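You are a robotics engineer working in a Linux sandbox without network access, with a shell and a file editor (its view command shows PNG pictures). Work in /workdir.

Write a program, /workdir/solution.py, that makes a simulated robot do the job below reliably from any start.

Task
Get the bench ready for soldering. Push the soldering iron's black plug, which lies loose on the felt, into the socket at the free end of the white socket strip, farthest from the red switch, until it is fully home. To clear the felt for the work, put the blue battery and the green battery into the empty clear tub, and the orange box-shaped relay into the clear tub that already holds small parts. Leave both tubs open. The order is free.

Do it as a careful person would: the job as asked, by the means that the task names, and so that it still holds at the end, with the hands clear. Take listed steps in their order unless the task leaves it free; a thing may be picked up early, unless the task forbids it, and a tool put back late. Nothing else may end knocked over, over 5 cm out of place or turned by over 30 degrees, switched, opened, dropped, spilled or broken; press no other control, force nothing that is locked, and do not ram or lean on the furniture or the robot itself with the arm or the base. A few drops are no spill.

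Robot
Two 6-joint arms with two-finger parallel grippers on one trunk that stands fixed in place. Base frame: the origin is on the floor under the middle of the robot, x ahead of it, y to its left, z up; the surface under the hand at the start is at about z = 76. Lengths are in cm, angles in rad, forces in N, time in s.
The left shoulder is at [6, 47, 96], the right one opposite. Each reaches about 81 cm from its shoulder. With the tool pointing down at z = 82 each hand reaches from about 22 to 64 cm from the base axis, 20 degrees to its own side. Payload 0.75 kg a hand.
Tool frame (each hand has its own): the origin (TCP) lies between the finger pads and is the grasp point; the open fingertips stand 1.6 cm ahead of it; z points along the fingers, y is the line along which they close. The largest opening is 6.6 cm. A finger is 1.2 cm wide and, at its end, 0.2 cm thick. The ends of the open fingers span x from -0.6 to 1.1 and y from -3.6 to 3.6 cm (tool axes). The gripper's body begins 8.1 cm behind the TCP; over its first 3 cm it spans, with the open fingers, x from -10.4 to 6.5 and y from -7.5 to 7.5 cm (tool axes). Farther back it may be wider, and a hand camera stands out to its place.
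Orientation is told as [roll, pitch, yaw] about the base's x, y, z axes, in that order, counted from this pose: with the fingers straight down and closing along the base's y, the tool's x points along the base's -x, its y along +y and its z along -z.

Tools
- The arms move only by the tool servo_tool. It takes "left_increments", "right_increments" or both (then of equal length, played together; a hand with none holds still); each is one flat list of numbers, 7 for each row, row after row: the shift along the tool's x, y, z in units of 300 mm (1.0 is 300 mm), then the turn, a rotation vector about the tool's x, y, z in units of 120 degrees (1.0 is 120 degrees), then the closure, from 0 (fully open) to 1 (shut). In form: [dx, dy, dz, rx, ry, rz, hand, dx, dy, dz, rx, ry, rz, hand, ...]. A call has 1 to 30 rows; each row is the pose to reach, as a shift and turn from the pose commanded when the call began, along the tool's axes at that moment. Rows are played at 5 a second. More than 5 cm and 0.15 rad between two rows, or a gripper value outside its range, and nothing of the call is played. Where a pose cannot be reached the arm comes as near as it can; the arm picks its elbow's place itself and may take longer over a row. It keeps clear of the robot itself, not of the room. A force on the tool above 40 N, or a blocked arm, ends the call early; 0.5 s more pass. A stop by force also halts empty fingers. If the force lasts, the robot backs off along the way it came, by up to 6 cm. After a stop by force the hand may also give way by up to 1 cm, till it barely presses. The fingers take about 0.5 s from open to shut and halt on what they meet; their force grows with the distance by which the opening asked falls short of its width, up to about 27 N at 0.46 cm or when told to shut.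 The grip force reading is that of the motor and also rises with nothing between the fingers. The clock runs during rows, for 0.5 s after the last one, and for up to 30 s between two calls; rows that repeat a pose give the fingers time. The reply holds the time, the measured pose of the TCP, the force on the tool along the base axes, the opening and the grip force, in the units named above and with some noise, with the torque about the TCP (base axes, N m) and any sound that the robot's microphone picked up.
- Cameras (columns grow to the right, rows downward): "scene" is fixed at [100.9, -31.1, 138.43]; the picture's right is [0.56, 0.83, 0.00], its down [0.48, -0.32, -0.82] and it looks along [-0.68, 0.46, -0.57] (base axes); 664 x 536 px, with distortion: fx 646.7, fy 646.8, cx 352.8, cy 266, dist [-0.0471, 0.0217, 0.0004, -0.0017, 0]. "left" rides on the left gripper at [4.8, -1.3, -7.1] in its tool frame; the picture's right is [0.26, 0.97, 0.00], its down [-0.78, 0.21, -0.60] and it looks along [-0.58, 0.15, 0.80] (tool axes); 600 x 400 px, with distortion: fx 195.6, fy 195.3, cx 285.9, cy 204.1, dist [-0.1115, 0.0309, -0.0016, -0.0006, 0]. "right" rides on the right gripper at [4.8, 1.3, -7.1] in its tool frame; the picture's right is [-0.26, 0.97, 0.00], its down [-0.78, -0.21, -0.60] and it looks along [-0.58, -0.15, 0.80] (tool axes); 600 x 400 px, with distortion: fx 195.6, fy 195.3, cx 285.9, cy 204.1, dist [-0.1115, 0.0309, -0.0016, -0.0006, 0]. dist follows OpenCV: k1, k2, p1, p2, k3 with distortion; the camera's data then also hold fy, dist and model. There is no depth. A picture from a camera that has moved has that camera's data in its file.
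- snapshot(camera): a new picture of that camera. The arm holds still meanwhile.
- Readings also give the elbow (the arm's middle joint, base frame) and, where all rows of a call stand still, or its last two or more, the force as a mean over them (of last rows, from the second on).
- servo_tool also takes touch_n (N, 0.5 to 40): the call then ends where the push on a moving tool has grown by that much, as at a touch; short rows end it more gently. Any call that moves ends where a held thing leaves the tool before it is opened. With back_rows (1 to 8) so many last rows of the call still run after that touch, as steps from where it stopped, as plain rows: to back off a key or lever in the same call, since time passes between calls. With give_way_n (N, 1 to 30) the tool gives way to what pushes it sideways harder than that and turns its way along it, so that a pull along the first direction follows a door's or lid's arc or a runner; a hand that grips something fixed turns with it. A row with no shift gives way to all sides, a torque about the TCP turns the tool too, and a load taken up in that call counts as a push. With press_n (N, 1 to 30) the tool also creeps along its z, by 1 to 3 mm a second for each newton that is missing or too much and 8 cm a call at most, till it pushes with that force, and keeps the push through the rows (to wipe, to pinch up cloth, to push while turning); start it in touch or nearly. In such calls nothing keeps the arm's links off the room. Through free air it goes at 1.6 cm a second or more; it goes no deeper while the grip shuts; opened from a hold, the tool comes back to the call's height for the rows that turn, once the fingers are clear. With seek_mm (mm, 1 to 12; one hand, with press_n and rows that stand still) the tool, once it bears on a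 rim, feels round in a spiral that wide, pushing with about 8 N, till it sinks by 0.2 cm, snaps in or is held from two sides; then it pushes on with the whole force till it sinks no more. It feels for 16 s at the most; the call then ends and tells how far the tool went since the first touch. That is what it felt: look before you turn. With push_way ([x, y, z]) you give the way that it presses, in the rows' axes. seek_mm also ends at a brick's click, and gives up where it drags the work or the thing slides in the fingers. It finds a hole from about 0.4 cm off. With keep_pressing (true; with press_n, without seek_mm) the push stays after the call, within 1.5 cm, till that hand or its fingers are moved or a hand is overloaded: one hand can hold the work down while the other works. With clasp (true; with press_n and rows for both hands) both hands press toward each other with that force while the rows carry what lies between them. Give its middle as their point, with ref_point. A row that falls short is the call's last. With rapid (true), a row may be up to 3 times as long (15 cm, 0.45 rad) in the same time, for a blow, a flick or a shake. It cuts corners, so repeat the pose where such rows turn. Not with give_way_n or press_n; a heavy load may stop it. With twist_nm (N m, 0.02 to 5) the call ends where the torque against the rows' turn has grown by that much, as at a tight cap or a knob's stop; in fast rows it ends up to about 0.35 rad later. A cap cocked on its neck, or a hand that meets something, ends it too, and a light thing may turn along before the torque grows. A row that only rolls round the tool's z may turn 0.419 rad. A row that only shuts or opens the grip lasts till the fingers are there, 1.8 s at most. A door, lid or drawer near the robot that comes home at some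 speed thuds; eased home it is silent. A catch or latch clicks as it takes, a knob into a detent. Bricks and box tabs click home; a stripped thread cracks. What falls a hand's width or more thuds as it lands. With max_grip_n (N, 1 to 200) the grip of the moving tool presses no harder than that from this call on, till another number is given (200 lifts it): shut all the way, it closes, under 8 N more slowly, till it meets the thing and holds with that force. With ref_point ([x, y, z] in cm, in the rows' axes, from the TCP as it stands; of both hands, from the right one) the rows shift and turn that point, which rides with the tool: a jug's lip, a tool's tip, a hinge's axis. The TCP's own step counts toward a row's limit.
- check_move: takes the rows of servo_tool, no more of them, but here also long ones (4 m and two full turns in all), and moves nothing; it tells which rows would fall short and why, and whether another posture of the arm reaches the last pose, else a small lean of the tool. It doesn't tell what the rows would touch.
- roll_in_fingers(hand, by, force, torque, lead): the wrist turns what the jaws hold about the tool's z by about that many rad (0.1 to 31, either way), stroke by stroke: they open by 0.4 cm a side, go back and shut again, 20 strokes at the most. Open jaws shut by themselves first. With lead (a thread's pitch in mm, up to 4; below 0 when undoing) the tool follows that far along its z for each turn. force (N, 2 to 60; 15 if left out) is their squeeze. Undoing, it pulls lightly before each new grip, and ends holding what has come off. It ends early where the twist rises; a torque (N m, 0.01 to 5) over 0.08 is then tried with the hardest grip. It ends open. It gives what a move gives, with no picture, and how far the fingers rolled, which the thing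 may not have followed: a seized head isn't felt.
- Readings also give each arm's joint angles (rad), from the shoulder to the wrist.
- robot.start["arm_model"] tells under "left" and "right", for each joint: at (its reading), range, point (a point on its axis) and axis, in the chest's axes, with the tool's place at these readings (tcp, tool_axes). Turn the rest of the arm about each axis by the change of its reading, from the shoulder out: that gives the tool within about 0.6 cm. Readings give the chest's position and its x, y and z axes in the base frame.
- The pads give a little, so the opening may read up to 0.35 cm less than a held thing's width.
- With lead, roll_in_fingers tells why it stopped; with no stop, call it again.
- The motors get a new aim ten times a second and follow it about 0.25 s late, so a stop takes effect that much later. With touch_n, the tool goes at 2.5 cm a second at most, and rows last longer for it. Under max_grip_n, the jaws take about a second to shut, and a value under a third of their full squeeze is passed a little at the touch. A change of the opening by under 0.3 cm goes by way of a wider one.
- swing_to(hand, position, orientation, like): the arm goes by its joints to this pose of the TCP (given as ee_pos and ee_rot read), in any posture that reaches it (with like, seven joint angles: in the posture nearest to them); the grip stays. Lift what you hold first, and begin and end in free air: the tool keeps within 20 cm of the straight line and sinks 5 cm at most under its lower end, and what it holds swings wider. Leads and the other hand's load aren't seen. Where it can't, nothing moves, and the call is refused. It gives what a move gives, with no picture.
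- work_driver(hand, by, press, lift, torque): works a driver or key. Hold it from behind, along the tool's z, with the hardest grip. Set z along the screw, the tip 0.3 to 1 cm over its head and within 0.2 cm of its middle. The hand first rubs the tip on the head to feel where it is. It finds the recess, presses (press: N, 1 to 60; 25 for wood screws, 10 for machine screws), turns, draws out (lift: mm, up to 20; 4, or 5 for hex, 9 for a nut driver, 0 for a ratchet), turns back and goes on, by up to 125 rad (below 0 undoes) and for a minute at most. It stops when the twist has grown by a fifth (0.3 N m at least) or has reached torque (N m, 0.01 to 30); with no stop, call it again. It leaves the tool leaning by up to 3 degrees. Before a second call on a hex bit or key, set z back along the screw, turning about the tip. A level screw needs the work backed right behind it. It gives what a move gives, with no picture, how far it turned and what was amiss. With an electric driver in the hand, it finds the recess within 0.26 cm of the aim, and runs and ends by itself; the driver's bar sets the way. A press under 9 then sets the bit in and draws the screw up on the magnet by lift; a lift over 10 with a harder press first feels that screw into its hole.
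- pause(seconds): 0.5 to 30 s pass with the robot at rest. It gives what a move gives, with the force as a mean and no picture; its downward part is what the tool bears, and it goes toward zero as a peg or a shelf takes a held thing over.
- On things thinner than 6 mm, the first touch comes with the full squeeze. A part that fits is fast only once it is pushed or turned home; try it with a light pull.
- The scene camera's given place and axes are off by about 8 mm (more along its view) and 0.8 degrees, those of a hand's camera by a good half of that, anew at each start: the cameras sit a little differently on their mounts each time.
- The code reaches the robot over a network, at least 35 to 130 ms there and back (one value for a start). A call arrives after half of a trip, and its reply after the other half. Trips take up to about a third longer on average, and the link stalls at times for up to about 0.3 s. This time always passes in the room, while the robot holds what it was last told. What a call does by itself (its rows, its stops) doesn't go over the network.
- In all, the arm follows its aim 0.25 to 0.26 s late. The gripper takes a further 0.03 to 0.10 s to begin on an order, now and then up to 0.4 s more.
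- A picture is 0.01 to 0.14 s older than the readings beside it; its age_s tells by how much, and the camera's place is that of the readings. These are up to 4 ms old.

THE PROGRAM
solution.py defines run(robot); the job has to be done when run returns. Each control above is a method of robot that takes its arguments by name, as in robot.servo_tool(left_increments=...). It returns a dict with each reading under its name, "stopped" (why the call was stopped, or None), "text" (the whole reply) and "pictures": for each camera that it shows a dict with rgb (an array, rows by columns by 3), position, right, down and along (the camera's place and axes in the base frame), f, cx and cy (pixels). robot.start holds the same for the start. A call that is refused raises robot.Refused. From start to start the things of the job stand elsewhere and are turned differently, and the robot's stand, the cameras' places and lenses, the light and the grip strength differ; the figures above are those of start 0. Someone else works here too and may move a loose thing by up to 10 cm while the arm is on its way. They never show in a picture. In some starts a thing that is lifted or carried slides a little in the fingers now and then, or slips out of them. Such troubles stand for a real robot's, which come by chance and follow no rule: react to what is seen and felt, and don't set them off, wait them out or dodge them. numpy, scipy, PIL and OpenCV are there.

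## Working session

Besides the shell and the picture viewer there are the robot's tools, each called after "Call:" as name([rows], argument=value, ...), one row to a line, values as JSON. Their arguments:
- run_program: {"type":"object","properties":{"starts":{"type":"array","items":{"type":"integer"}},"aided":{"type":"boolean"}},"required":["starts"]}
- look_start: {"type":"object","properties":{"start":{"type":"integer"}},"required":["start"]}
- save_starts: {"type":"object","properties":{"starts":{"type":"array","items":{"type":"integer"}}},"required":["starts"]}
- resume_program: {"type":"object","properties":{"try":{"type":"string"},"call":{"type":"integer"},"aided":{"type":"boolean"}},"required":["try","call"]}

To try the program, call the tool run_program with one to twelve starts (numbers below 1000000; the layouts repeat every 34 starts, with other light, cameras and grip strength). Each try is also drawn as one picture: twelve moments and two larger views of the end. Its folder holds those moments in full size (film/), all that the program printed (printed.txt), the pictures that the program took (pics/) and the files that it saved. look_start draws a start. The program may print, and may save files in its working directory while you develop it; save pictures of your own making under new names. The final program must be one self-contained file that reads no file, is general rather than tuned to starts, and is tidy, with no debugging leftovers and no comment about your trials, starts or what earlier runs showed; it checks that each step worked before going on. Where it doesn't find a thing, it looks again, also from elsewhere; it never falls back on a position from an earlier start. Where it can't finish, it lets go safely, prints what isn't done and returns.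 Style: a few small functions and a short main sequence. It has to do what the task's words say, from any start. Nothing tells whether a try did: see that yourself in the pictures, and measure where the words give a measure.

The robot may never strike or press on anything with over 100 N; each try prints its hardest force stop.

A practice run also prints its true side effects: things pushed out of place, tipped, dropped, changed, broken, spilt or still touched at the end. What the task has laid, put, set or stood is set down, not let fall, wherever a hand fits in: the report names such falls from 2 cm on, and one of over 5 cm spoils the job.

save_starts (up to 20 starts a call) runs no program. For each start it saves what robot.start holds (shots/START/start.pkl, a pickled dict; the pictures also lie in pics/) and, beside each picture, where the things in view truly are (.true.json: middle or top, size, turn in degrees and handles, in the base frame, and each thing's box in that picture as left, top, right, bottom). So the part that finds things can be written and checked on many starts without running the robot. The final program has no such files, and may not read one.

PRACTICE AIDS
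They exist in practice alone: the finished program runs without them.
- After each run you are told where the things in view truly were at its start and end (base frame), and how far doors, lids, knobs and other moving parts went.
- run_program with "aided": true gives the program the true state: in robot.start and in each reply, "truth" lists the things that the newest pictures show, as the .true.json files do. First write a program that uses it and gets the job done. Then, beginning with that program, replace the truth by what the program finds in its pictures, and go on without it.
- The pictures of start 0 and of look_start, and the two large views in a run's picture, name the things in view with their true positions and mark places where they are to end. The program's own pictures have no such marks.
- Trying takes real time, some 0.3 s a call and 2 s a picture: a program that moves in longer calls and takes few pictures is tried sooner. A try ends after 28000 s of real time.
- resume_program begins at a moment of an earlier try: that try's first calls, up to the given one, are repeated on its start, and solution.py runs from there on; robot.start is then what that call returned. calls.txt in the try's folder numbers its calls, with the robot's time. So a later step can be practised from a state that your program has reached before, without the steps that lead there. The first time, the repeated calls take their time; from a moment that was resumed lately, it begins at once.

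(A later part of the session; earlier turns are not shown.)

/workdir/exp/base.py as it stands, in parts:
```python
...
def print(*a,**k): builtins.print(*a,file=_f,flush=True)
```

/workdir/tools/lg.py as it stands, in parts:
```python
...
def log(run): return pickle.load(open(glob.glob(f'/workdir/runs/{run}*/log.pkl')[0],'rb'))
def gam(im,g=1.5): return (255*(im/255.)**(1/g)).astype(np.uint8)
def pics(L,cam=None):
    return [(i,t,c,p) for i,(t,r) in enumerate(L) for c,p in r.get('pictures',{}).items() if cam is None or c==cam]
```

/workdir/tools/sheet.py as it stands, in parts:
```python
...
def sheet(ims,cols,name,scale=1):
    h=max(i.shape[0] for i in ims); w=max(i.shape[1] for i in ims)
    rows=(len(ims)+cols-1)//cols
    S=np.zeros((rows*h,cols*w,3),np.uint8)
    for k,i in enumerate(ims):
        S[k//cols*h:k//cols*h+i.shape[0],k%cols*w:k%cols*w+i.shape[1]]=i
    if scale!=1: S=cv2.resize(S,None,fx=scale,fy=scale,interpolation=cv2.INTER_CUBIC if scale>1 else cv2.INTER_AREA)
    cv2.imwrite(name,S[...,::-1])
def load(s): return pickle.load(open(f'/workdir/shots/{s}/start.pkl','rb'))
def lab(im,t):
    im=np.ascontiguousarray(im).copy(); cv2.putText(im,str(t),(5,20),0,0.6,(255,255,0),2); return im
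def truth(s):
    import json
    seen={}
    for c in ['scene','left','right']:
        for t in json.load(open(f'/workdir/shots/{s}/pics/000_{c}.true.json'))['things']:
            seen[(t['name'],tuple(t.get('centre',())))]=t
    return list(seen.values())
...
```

```bash
cd /workdir; ls; ls tools exp runs view | head -120
```

```text
exp
pics
runs
shots
solution.py
start0
tools
view
exp:
base.py
e1.py
e2.py
e3.py
e4.py
e5.py
e6.py

runs:
003_start0
004_start19
004_start7
005_start10
005_start18
005_start30
005_start8
006_start19
007_start19
008_start10
008_start21
008_start3
008_start8

tools:
cal1.py
cam.py
crop.py
lg.py
sheet.py
strip.py

view:
a.png
b.png
cal1.pkl
sc0.png
sc12.png
sc18.png
sc24.png
sc30.png
sc6.png
```

```bash
cd /workdir; for f in tools/sheet.py tools/lg.py tools/cam.py tools/strip.py tools/cal1.py exp/base.py exp/e6.py; do echo "=== $f"; cat $f; done
```

```text
=== tools/sheet.py
import sys,pickle,numpy as np,cv2
def sheet(ims,cols,name,scale=1):
    h=max(i.shape[0] for i in ims); w=max(i.shape[1] for i in ims)
    rows=(len(ims)+cols-1)//cols
    S=np.zeros((rows*h,cols*w,3),np.uint8)
    for k,i in enumerate(ims):
        S[k//cols*h:k//cols*h+i.shape[0],k%cols*w:k%cols*w+i.shape[1]]=i
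    if scale!=1: S=cv2.resize(S,None,fx=scale,fy=scale,interpolation=cv2.INTER_CUBIC if scale>1 else cv2.INTER_AREA)
    cv2.imwrite(name,S[...,::-1])
def load(s): return pickle.load(open(f'/workdir/shots/{s}/start.pkl','rb'))
def lab(im,t):
    im=np.ascontiguousarray(im).copy(); cv2.putText(im,str(t),(5,20),0,0.6,(255,255,0),2); return im
def truth(s):
    import json
    seen={}
    for c in ['scene','left','right']:
        for t in json.load(open(f'/workdir/shots/{s}/pics/000_{c}.true.json'))['things']:
            seen[(t['name'],tuple(t.get('centre',())))]=t
    return list(seen.values())
def named(T,n): return [t for t in T if t['name']==n]
=== tools/lg.py
import sys,pickle,glob,json; sys.path.insert(0,'/workdir/tools')
from sheet import *
def log(run): return pickle.load(open(glob.glob(f'/workdir/runs/{run}*/log.pkl')[0],'rb'))
def gam(im,g=1.5): return (255*(im/255.)**(1/g)).astype(np.uint8)
def pics(L,cam=None):
    return [(i,t,c,p) for i,(t,r) in enumerate(L) for c,p in r.get('pictures',{}).items() if cam is None or c==cam]
=== tools/cam.py
import numpy as np, cv2
from scipy.spatial.transform import Rotation as Rot
from scipy.optimize import least_squares
from scipy import ndimage as ndi
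class Cam:
    def __init__(s,p):
        s.rgb=p['rgb']; s.p=np.array(p['position'],float); s.R=Rot.from_matrix(np.array([p['right'],p['down'],p['along']]).T).as_matrix()
        s.K=np.array([[p['f'],0,p['cx']],[0,p['fy'],p['cy']],[0,0,1.]]); s.d=np.array(p['dist'],float)
    def proj(s,X,p=None,R=None):
        p=s.p if p is None else p; R=s.R if R is None else R
        c=(np.asarray(X,float)-p)@R; x=c[...,0]/c[...,2]; y=c[...,1]/c[...,2]; r=x*x+y*y
        k1,k2,p1,p2,k3=s.d; g=1+k1*r+k2*r*r+k3*r**3
        return np.stack([s.K[0,0]*(x*g+2*p1*x*y+p2*(r+2*x*x))+s.K[0,2], s.K[1,1]*(y*g+p1*(r+2*y*y)+2*p2*x*y)+s.K[1,2]],-1)
    def ray(s,uv):
        n=cv2.undistortPointsIter(np.asarray(uv,float).reshape(-1,1,2),s.K,s.d,None,None,(3,50,1e-9)).reshape(-1,2)
        return np.c_[n,np.ones(len(n))]@s.R.T
    def onz(s,uv,z):
        r=s.ray(uv); return s.p+r*((z-s.p[2])/r[:,2:])
    def top(s,x0,x1,y0,y1,z,res):
        X,Y=np.meshgrid(np.arange(x0,x1,res),np.arange(y0,y1,res),indexing='ij')
        uv=s.proj(np.stack([X,Y,np.full_like(X,z)],-1)).astype(np.float32)
        return cv2.remap(s.rgb,uv[...,0],uv[...,1],cv2.INTER_CUBIC)
=== tools/strip.py
from cam import *
def ring_points(c,p,R,cen,rad,rng,n=72):
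    g=c.rgb.astype(np.float32).mean(2)
    a=np.arange(n)*2*np.pi/n; u=np.c_[np.cos(a),np.sin(a),0*a]
    t=np.arange(-rng-.25,rng+.251,.02)
    X=cen+u[:,None]*(rad+t)[None,:,None]
    uv=c.proj(X,p,R)
    ok=((uv[...,0]>1)&(uv[...,0]<598)&(uv[...,1]>1)&(uv[...,1]<398)&(((X-p)@R)[...,2]>1)).all(1)
    I=ndi.map_coordinates(g,[uv[...,1],uv[...,0]],order=3)
    I=ndi.gaussian_filter1d(I,2,axis=1)
    k=10
    ridge=np.minimum(I[:,:-2*k],I[:,2*k:])-I[:,k:-k]; r2=(I[:,:-2*k]+I[:,2*k:])/2-I[:,k:-k]
    out=[]
    for i in np.where(ok)[0]:
        j=np.argmax(np.where(ridge[i]>0,r2[i],0))
        if 0<j<ridge.shape[1]-1 and ridge[i,j]>0.03*I[i,j+k] and I[i,j+k]>50:
            a_,b_,c_=r2[i,j-1:j+2]; d=np.clip(0.5*(a_-c_)/(a_-2*b_+c_+1e-9),-1,1)
            out.append(c.proj(cen+u[i]*(rad+t[j+k]+d*.02),p,R))
    return np.array(out).reshape(-1,2)
def fit_strip(c,S,p=None,R=None,rad=2.5,pitch=8.8,rngs=(1.,.5,.25,.15)):
    p=c.p if p is None else p; R=c.R if R is None else R
    cens=[np.array(S,float),np.array(S)+[0,pitch,0]]
    for rng in rngs:
        pts=[ring_points(c,p,R,ce,rad,rng) for ce in cens]
        rays=[c.ray(q)@c.R if len(q) else np.zeros((0,3)) for q in pts]
        def res(x):
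            R1=Rot.from_rotvec(x[3:]).as_matrix()@R; p1=cens[0]+Rot.from_rotvec(x[3:]).apply(p-cens[0])+x[:3]
            o=[]
            for ce,ry,q in zip(cens,rays,pts):
                if not len(q): continue
                w=ry@R1.T; X=p1+w*((ce[2]-p1[2])/w[:,2:]); d=X-ce; u=d/np.linalg.norm(d,axis=1)[:,None]
                Y=ce+u*rad; T=np.c_[-u[:,1],u[:,0],0*u[:,0]]
                a=c.proj(Y,p1,R1); t=c.proj(Y+T*.01,p1,R1)-a; t/=np.linalg.norm(t,axis=1)[:,None]
                o.append((q-a)[:,0]*t[:,1]-(q-a)[:,1]*t[:,0])
            return np.r_[np.concatenate(o),x[:3]*.1,x[3:]*1]
        s=least_squares(res,np.zeros(6),loss='cauchy',f_scale=max(.3,rng*2))
        x=s.x; p=cens[0]+Rot.from_rotvec(x[3:]).apply(p-cens[0])+x[:3]; R=Rot.from_rotvec(x[3:]).as_matrix()@R
    f=s.fun[:-6]
    return p,R,np.median(abs(f)),[len(q) for q in pts],(abs(f)<.6).sum()
def find_rings(c,S):
    res=.1; x0,y0=S[0]-8,S[1]-8
    im=c.top(x0,x0+16,y0,y0+25,80,res).astype(np.float32); g=im.mean(2)
    cl=cv2.morphologyEx(g,cv2.MORPH_CLOSE,cv2.getStructuringElement(cv2.MORPH_ELLIPSE,(7,7)))
    white=(im.max(2)-im.min(2)<.3*im.max(2))&(g>50)
    r=np.clip((cl-g)/(cl+1),0,.08)*white; r=cv2.GaussianBlur(r,(0,0),1)
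    best=None
    for rad in (2.2,2.3,2.4,2.5,2.6,2.7):
      for el in (.9,1,1.1):
       for ang in ((0,) if el==1 else (0,45)):
        k=np.zeros((71,71),np.float32); cv2.ellipse(k,(35,35),(int(rad*10*el**.5+.5),int(rad*10/el**.5+.5)),ang,0,360,1,1); k/=k.sum()
        k=cv2.GaussianBlur(k,(0,0),.7)-cv2.GaussianBlur(k,(0,0),3.5)
        m=cv2.filter2D(r,-1,k); best=m if best is None else np.maximum(best,m)
    a=best[45:115,45:115]; i,j=np.unravel_index(a.argmax(),a.shape); A=np.array([x0+(i+45)*res,y0+(j+45)*res,80])
    b=best[max(0,i+45-13):i+45+13,j+45+76:j+45+100]; i2,j2=np.unravel_index(b.argmax(),b.shape); B=np.array([x0+(max(0,i+32)+i2)*res,y0+(j+121+j2)*res,80])
    return A,B,a.max(),b.max()
def strip_pose(c,S):
    A,B,sa,sb=find_rings(c,S)
    Q=Rot.from_euler('z',np.pi/2-np.arctan2(B[1]-A[1],B[0]-A[0])).as_matrix(); sc=8.8/np.linalg.norm(B-A)
    return fit_strip(c,S,np.array(S)+sc*Q@(c.p-A),Q@c.R,rad=2.475,rngs=(.5,.3,.2,.15))
=== tools/cal1.py
from lg import *; from strip import *
np.set_printoptions(precision=2,suppress=True,linewidth=150)
out={}
for s in (8,10,3,21):
    L=log('008_start%d'%s); S=named(L[0][1]['truth'],'socket')[0]['centre'][:2]+[80]
    D=[]
    for i,t,h,pic in pics(L):
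        if not t.endswith('cal'): continue
        c=Cam(pic)
        try: p,R,e,n,k=strip_pose(c,S)
        except Exception as ex: print(ex); continue
        r=L[i-1][1]
        D.append(dict(h=h,i=i,p=p,R=R,e=e,n=n,k=k,cp=c.p,cR=c.R,q=r[h+'_joint angles'],tcp=np.array(r[h+'_ee_pos']),rot=r[h+'_ee_rot'],F=r[h+'_ft_force'],T=r[h+'_torque'],qprev=L[i-3][1].get(h+'_joint angles')))
    out[s]=(D,L[0][1]['arm_model'],S)
pickle.dump(out,open('/workdir/view/cal1.pkl','wb'))
=== exp/base.py
import pickle, time
import numpy as np
from scipy.spatial.transform import Rotation as Rot
R0=np.diag([-1.,1,-1])
def pose(r,s): return np.array(r[s+'_ee_pos'],float), Rot.from_euler('xyz',r[s+'_ee_rot']).as_matrix()@R0
def ori(az,tilt,roll=0):
    return Rot.from_euler('ZYZ',[az,-tilt,roll],degrees=True).as_matrix()@R0
LOG=[]
class Bot:
    def __init__(s,robot):
        s.robot=robot; s.r=robot.start; s.grip={'left':0,'right':0}; LOG.append(('start',robot.start))
    def call(s,name,tag='',**k):
        t=time.time(); r=getattr(s.robot,name)(**k)
        s.r={**s.r,**r}; LOG.append((tag or name,dict(r))); s.dt=time.time()-t
        return r
    def move(s,h,p,R=None,grip=None,step=3.,hold=1,tag='',**k):
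        p0,Rm=pose(s.r,h)
        if R is None: R=Rm
        if grip is not None: s.grip[h]=grip
        d=Rm.T@(np.array(p,float)-p0); w=Rot.from_matrix(Rm.T@R).as_rotvec()
        n=min(30-hold,int(max(np.linalg.norm(d)/step,np.linalg.norm(w)/0.12))+1)
        rows=[[*(d*f/30),*(w*f/np.radians(120)),s.grip[h]] for f in list(np.arange(1,n+1)/n)+[1]*hold]
        r=s.call('servo_tool',tag=tag,**{h+'_increments':[float(x) for x in np.ravel(rows)]},**k)
        p1,R1=pose(s.r,h)
        print(tag,'t',r['time_s'],'goal',np.round(p,2),'err',np.round(p1-p,2),np.round(np.degrees(Rot.from_matrix(R1@R.T).as_rotvec()),1),'F',r[h+'_ft_force'],'w',r[h+'_width'],r['stopped'],list(r['pictures']),'%.1fs'%s.dt)
        return r
    def go(s,h,p,R=None,n=2,**k):
        for i in range(n): r=s.move(h,p,R,**k)
        return r
    def snap(s,c,tag=''): return s.call('snapshot',tag='snap '+c+' '+tag,camera=c)
def save(): pickle.dump(LOG,open('log.pkl','wb'))
def thing(r,name): 
    return [t for t in r['truth'] if t['name']==name]
def show(b,name='soldering iron plug'):
    for t in thing(b.r,name): print('   TRUE',t['centre'],t['yaw'],t['tilt'],t['foot_top_z'])
    return thing(b.r,name)[0] if thing(b.r,name) else None
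def wrap(a,m=360): return (a+m/2)%m-m/2
SH={'left':np.array([6,47,96.]),'right':np.array([6,-47,96.])}
def reach(h,P,az,lean): return np.linalg.norm(np.array(P)-20*ori(az,lean)[:,2]-SH[h])
def u(a): return np.array([np.cos(np.radians(a)),np.sin(np.radians(a)),0])
def plug(b):
    t=show(b); c=wrap(t['yaw']-90); return np.array(t['centre'])-0.8*u(c),c
import builtins
_f=open('dbg.txt','w')
def print(*a,**k): builtins.print(*a,file=_f,flush=True)
=== exp/e6.py
def run(robot):
    b=Bot(robot); rng=np.random.default_rng(1)
    S=np.array(thing(b.r,'socket')[0]['centre']); S[2]=80
    try:
      for h,N in (('left',34),('right',14)):
        pic=robot.start['pictures'][h]; p,R=pose(robot.start,h)
        Rc=R.T@np.array([pic['right'],pic['down'],pic['along']]).T; tc=R.T@(pic['position']-p)
        poses=[]
        while len(poses)<N:
            P=rng.uniform([42,-8,85],[68,32,102]); az=rng.uniform(-110,110); lean=rng.uniform(-5,48); roll=rng.choice([0,0,rng.uniform(-60,60)])
            R=ori(az,lean,roll)
            if np.linalg.norm(P-20*R[:,2]-SH[h])>56.5: continue
            if abs(az-(-30 if h=='left' else 45))>75: continue
            C=(np.array([S,S+[0,8.8,0]])-(P+R@tc))@(R@Rc); uv=C[:,:2]/C[:,2:]*185+[286,204]
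            if C[:,2].min()<5 or np.linalg.norm(C[0])>(24 if h=='left' else 29) or uv[:,1].min()<45 or uv[:,1].max()>(145 if h=='left' else 160) or abs(uv[:,0]-290).max()>200: continue
            poses.append((P,az,lean,roll))
        poses.sort(key=lambda q:q[1]+q[3])
        if h=='left' and p[1]>40: b.go(h,[25,40,108],ori(0,0),n=1)
        b.go(h,[45,15,100] if h=='left' else [45,-5,100],ori(poses[0][1]/2,0),n=1)
        for k,(P,az,lean,roll) in enumerate(poses):
            b.go(h,P+[0,0,1],ori(az,lean,roll),n=1,hold=2); b.snap(h,'cal')
        b.go(h,[48,20,95] if h=='left' else [45,-25,95],ori(0,0),n=2)
        for g in (0,.2,.4,.6,.8,1,0):
            b.move(h,*pose(b.r,h),grip=g,hold=3); b.snap(h,'grip')
        if h=='left': b.go(h,[30,35,105],ori(-25,0),n=1)
    finally: save()
```

View /workdir/view/sc0.png

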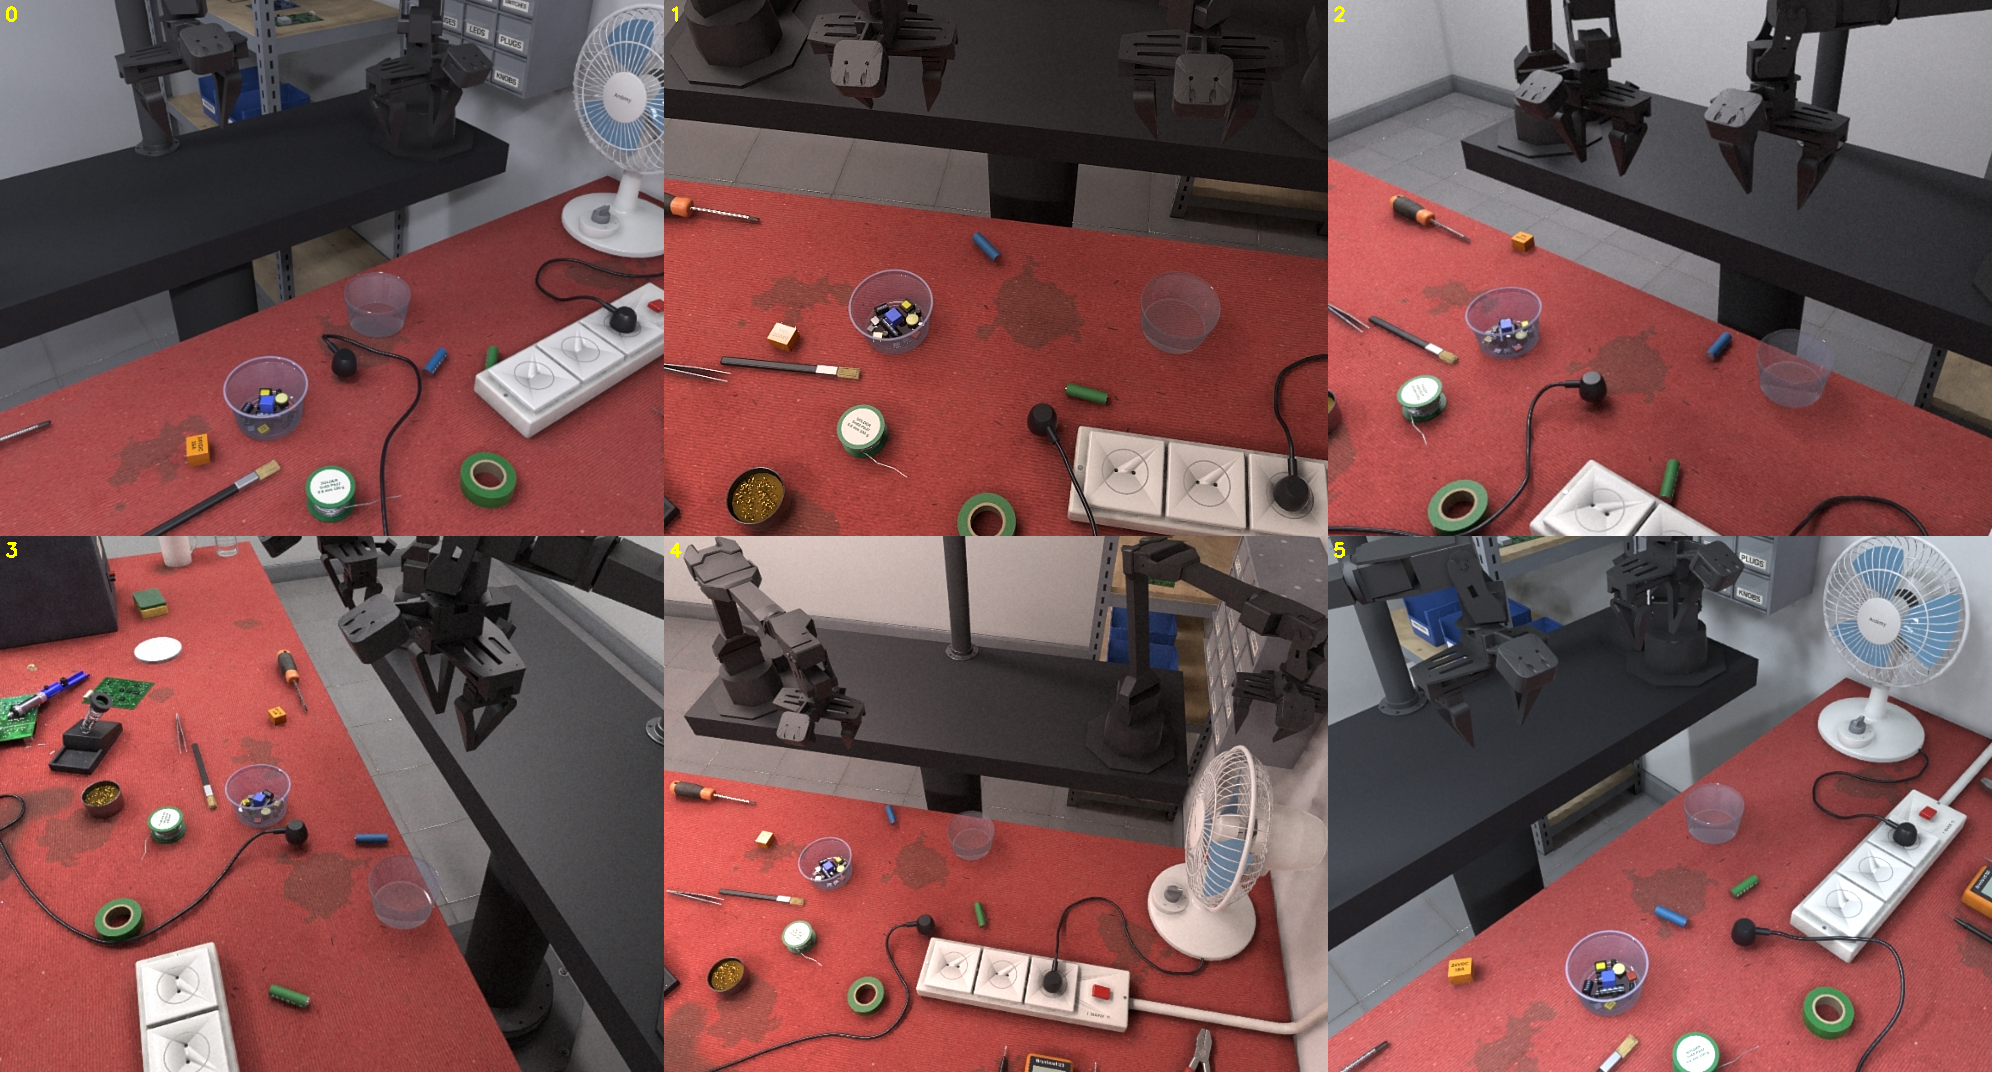

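```bash
cd /workdir; python -c "
import sys; sys.path.insert(0,'tools')
from lg import *
L=log('008_start8')
P=[(i,t,c,p) for i,t,c,p in pics(L) if t.endswith('grip')]
sheet([lab(gam(p['rgb']),c+str(L[i-1][1][c+'_width'])) for i,t,c,p in P[:6]],3,'view/a.png')
import pprint; pprint.pprint(L[0][1]['arm_model'],width=200,compact=True)
print(L[0][1].keys())
"
```

```text
{'left': {'at': [0.89431, 0.24138, 0.0, 1.4467, 0.00227, 1.46677, 0.89291],
          'axis': [[0.0, 0.0, -1.0], [0.7798, 0.626, 0.0], [0.0, 0.0, 0.0], [0.7798, 0.626, 0.0], [-0.6217, 0.7744, 0.1171], [0.7796, 0.6262, -0.0022], [0.0101, -0.009, 0.9999]],
          'point': [[6.0, 47.0, -4.8], [6.0, 47.0, 0.0], [6.0, 47.0, 0.0], [14.11, 36.9, 27.71], [26.55, 21.41, 25.36], [32.76, 13.66, 24.19], [32.66, 13.76, 13.72]],
          'range': [[-3.05433, 3.05433], [-1.81514, 1.22173], [0.0, 0.0], [0.03491, 3.10669], [-3.05433, 3.05433], [-1.8326, 2.19911], [-3.05433, 3.05433]],
          'slides': [False, False, False, False, False, False, False],
          'tcp': [32.57, 13.84, 4.22],
          'tool_axes': [[-1.0, 0.0003, 0.0093], [0.0004, 1.0, 0.009], [-0.0093, 0.009, -0.9999]]},
 'right': {'at': [0.90583, 0.29374, 0.0, 1.19869, 0.00227, 1.66086, 0.90373],
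           'axis': [[0.0, 0.0, 1.0], [-0.787, 0.617, 0.0], [0.0, 0.0, 0.0], [-0.787, 0.617, 0.0], [0.6151, 0.7846, 0.0782], [-0.7871, 0.6168, 0.0022], [-0.009, -0.0079, -0.9999]],
           'point': [[6.0, -47.0, -4.81], [6.0, -47.0, 0.0], [6.0, -47.0, 0.0], [14.88, -35.68, 26.99], [27.18, -19.99, 28.55], [33.33, -12.14, 29.34], [33.24, -12.22, 18.86]],
           'range': [[-3.05433, 3.05433], [-1.81514, 1.22173], [0.0, 0.0], [0.03491, 3.10669], [-3.05433, 3.05433], [-1.8326, 2.19911], [-3.05433, 3.05433]],
           'slides': [False, False, False, False, False, False, False],
           'tcp': [33.16, -12.3, 9.36],
           'tool_axes': [[-1.0, -0.0016, 0.0082], [-0.0017, 1.0, -0.0079], [-0.0082, -0.0079, -0.9999]]}}
dict_keys(['stopped', 'text', 'time_s', 'left_ee_pos', 'left_ee_rot', 'left_ft_force', 'left_torque', 'left_width', 'left_grip_force', 'left_joint angles', 'left_elbow', 'right_ee_pos', 'right_ee_rot', 'right_ft_force', 'right_torque', 'right_width', 'right_grip_force', 'right_joint angles', 'right_elbow', 'chest position', 'chest axes', 'truth', 'pictures', 'arm_model'])
```

View /workdir/view/a.png

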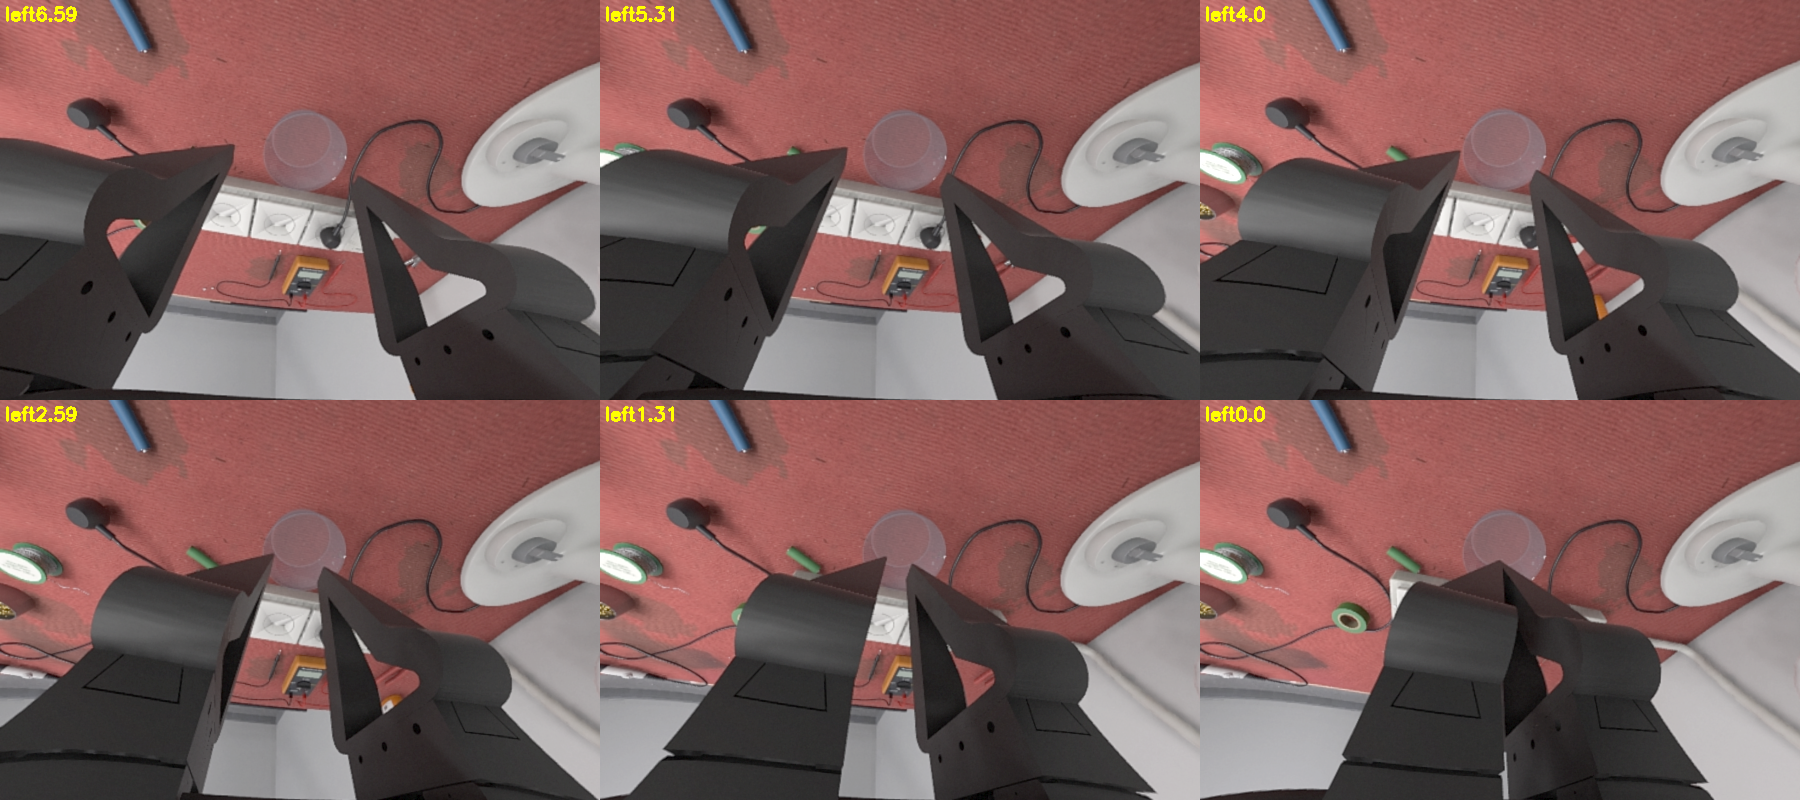

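```bash
cd /workdir; cat > tools/cal2.py <<'E'
import sys,pickle; sys.path.insert(0,'/workdir/tools')
from cam import *
np.set_printoptions(precision=2,suppress=True,linewidth=170)
R0=np.diag([-1.,1,-1])
J=[0,1,3,4,5,6]
def axes(m,q):
    R=np.eye(3); t=np.zeros(3); A=[];P=[]
    for j in J:
        a=R@np.array(m['axis'][j]); a/=np.linalg.norm(a); p=R@np.array(m['point'][j])+t
        Q=Rot.from_rotvec(a*(q[j]-m['at'][j])).as_matrix()
        R=Q@R; t=Q@(t-p)+p; A.append(a);P.append(p+[0,0,96])
    return np.array(A),np.array(P),R@np.array(m['tcp'])+t+[0,0,96],R@np.array(m['tool_axes']).T
out=pickle.load(open('/workdir/view/cal1.pkl','rb'))
for s,(D,am,S) in out.items():
    D=[d for d in D if d['h']=='left' and d['e']<.15 and d['k']>90]
    rows=[];obs=[];fk=[]
    for d in D:
        A,P,tcp,Rt=axes(am['left'],d['q']); fk.append(tcp-d['tcp'])
        cp=d['cp']
        Jq=np.r_[np.cross(A,cp-P).T,A.T]
        M=np.zeros((6,6)); M[:3,:3]=d['cR']; M[3:,3:]=d['cR']
        # gravity torque proxies
        g=np.array([0,0,-1.]); el=P[2]; wr=P[4]
        def tq(j,X): return A[j]@np.cross(X-P[j],g)/50
        com=(wr+tcp)/2
        G=np.c_[Jq[:,1]*tq(1,(el+wr+com)/3),Jq[:,2]*tq(2,(wr+com)/2),Jq[:,3]*tq(3,com),Jq[:,4]*tq(4,com)]
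        B=np.zeros((6,6)); B[:3,:3]=np.eye(3); B[3:,3:]=np.eye(3); B[:3,3:]=np.cross(np.eye(3),cp-np.array([6,47,80])).T
        sg=np.sign(np.array(d['q'])-np.array(d['qprev']))[J] if d['qprev'] is not None else np.zeros(6)
        rows.append(dict(q=Jq,m=M,g=G,b=B,gain=Jq*(np.array(d['q'])[J]-1),bl=Jq*sg))
        obs.append(np.r_[d['p']-cp,Rot.from_matrix(d['R']@d['cR'].T).as_rotvec()])
    obs=np.array(obs); print('start',s,len(D),'fk',np.abs(fk).max(0))
    # residual weighting: displacement at socket + rotation*5
    for keys in (['q'],['q','m'],['q','m','g'],['q','m','b'],['q','m','gain'],['q','m','bl'],['q','m','g','bl'],['q','m','g','gain','bl']):
        A_=[];y=[]
        for d,r,o in zip(D,rows,obs):
            W=np.eye(6); W[:3,3:]=np.cross(np.eye(3),np.array(S)+[0,4,0]-d['cp']).T; W[3:]*=10
            A_.append(W@np.concatenate([r[k] for k in keys],1)); y.append(W@o)
        A_=np.concatenate(A_); y=np.concatenate(y)
        pri=np.concatenate([{'q':[.03]*6,'m':[.3]*3+[.008]*3,'g':[.02]*4,'b':[.3]*3+[.01]*3,'gain':[.01]*6,'bl':[.005]*6}[k] for k in keys])
        x=np.linalg.lstsq(np.r_[A_/.05,np.diag(1/pri)],np.r_[y/.05,0*pri],rcond=None)[0]
        e=(A_@x-y).reshape(-1,6); 
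        print(keys,'rms',e.std(0)*np.r_[1,1,1,[5.73]*3])
        if len(keys) in (2,4): print('    ',np.where(pri<.1,x*57.3,x))
E
python tools/cal2.py
```

```text
start 8 34 fk [0.05 0.05 0.09]
['q'] rms [0.14 0.08 0.11 0.39 0.14 0.14]
['q', 'm'] rms [0.03 0.02 0.05 0.1  0.13 0.1 ]
     [ 0.68 -0.06  0.36 -1.6  -0.42 -0.06 -0.43  0.2  -0.48 -0.88 -0.2  -0.04]
['q', 'm', 'g'] rms [0.03 0.02 0.04 0.11 0.13 0.1 ]
['q', 'm', 'b'] rms [0.02 0.01 0.02 0.08 0.14 0.09]
['q', 'm', 'gain'] rms [0.03 0.02 0.04 0.1  0.12 0.1 ]
['q', 'm', 'bl'] rms [0.02 0.02 0.04 0.1  0.12 0.11]
['q', 'm', 'g', 'bl'] rms [0.03 0.02 0.04 0.1  0.12 0.1 ]
     [ 0.68  0.14  0.05 -1.58 -0.44 -0.07 -0.42  0.21 -0.49 -0.88 -0.17 -0.02 -0.2   0.46 -0.34  0.04 -0.01 -0.01 -0.01 -0.01 -0.03 -0.02]
['q', 'm', 'g', 'gain', 'bl'] rms [0.03 0.02 0.04 0.1  0.12 0.1 ]
start 10 31 fk [0.05 0.09 0.1 ]
['q'] rms [0.1  0.08 0.06 0.17 0.17 0.1 ]
['q', 'm'] rms [0.03 0.04 0.06 0.1  0.18 0.1 ]
     [ 1.29  0.92 -1.17 -4.54  2.06  0.07  0.09  0.06 -0.01 -0.48  0.34  0.26]
['q', 'm', 'g'] rms [0.03 0.04 0.05 0.11 0.18 0.1 ]
['q', 'm', 'b'] rms [0.02 0.02 0.03 0.09 0.15 0.08]
['q', 'm', 'gain'] rms [0.03 0.03 0.04 0.12 0.18 0.1 ]
['q', 'm', 'bl'] rms [0.03 0.03 0.05 0.11 0.17 0.1 ]
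['q', 'm', 'g', 'bl'] rms [0.03 0.03 0.04 0.12 0.18 0.1 ]
     [ 1.29  1.53 -1.44 -4.53  2.1   0.08  0.11  0.09 -0.08 -0.5   0.33  0.25 -0.52  0.14 -0.41  0.07 -0.02 -0.02 -0.    0.01 -0.02 -0.03]
['q', 'm', 'g', 'gain', 'bl'] rms [0.02 0.03 0.04 0.13 0.18 0.1 ]
start 3 34 fk [0.05 0.09 0.09]
['q'] rms [0.09 0.15 0.05 0.29 0.17 0.28]
['q', 'm'] rms [0.03 0.02 0.03 0.09 0.11 0.09]
     [-0.05  0.1  -0.13  0.09 -0.05  2.28 -0.09 -0.17  0.27 -0.86  0.01 -0.17]
['q', 'm', 'g'] rms [0.02 0.02 0.03 0.09 0.11 0.09]
['q', 'm', 'b'] rms [0.02 0.01 0.02 0.09 0.12 0.09]
['q', 'm', 'gain'] rms [0.03 0.01 0.03 0.09 0.1  0.1 ]
['q', 'm', 'bl'] rms [0.02 0.02 0.03 0.09 0.11 0.09]
['q', 'm', 'g', 'bl'] rms [0.02 0.02 0.03 0.09 0.11 0.09]
     [-0.05  0.33 -0.23  0.09 -0.03  2.28 -0.08 -0.17  0.26 -0.88  0.   -0.18 -0.23  0.1   0.2   0.09 -0.01 -0.   -0.   -0.   -0.01 -0.01]
['q', 'm', 'g', 'gain', 'bl'] rms [0.02 0.01 0.03 0.09 0.11 0.1 ]
start 21 34 fk [0.05 0.08 0.09]
['q'] rms [0.08 0.05 0.04 0.22 0.15 0.09]
['q', 'm'] rms [0.03 0.02 0.03 0.08 0.14 0.07]
     [-0.4   0.08 -0.16  1.21  0.27 -0.47  0.08  0.43  0.03  0.46 -0.    0.04]
['q', 'm', 'g'] rms [0.02 0.02 0.02 0.08 0.14 0.07]
['q', 'm', 'b'] rms [0.02 0.02 0.02 0.08 0.14 0.08]
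['q', 'm', 'gain'] rms [0.02 0.02 0.02 0.08 0.14 0.07]
['q', 'm', 'bl'] rms [0.02 0.02 0.02 0.09 0.14 0.07]
['q', 'm', 'g', 'bl'] rms [0.02 0.02 0.02 0.08 0.14 0.07]
     [-0.4   0.32 -0.23  1.21  0.27 -0.49  0.08  0.42  0.03  0.43 -0.    0.02 -0.29  0.1   0.3   0.49 -0.    0.01  0.01 -0.    0.01 -0.02]
['q', 'm', 'g', 'gain', 'bl'] rms [0.02 0.02 0.02 0.08 0.14 0.07]
```

```bash
cd /workdir
python - <<'E'
import sys; sys.path.insert(0,'tools')
from lg import *; from cam import *
out=pickle.load(open('/workdir/view/cal1.pkl','rb'))
ims=[]
for s in (8,10):
    L=log('008_start%d'%s); D=out[s][0]
    for d in [d for d in D if d['h']=='left'][3:30:9]:
        c=Cam(L[d['i']][1]['pictures']['left']); c.p=d['p']; c.R=d['R']
        ims.append(lab(gam(c.top(28,75,-15,45,76,.1)),str(np.round(c.p))))
sheet(ims,3,'view/a.png')
for s in range(0,34,4):
    T=truth(s); print(s,[(t['name'],t.get('centre'),t.get('size')) for t in T if 'fan' in t['name'] and 'plug' not in t['name']][:2])
print(sorted({t['name'] for s in range(34) for t in truth(s)}))
E
```

```text
0 []
4 [('fume fan vanes', [43.7, 60.1, 102.5], None)]
8 []
12 []
16 []
20 []
24 []
28 []
32 [('fume fan vanes', [44.0, 60.3, 102.5], None)]
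['black capacitor', 'black flux brush', 'black transistor', 'blue relay', 'bottom right parts cabinet drawer', 'bottom third parts cabinet drawer', 'clear parts tub', 'cross screwdriver', 'dark green capacitor', 'dark grey inductor', 'dark purple capacitor', 'fume fan', 'fume fan vanes', 'grey box fuse', 'lidded spare tub', 'long black capacitor', 'orange power relay', 'pale yellow disc capacitor', 'penlight battery', 'red film capacitor', 'second right parts cabinet drawer', 'second third parts cabinet drawer', 'small black capacitor', 'small yellow capacitor', 'small yellow transformer', 'socket', 'solder wire reel', 'soldering iron plug', 'third right parts cabinet drawer', 'third third parts cabinet drawer', 'top right parts cabinet drawer']/workdir/tools/cam.py:21: RuntimeWarning: overflow encountered in cast
  uv=s.proj(np.stack([X,Y,np.full_like(X,z)],-1)).astype(np.float32)
```

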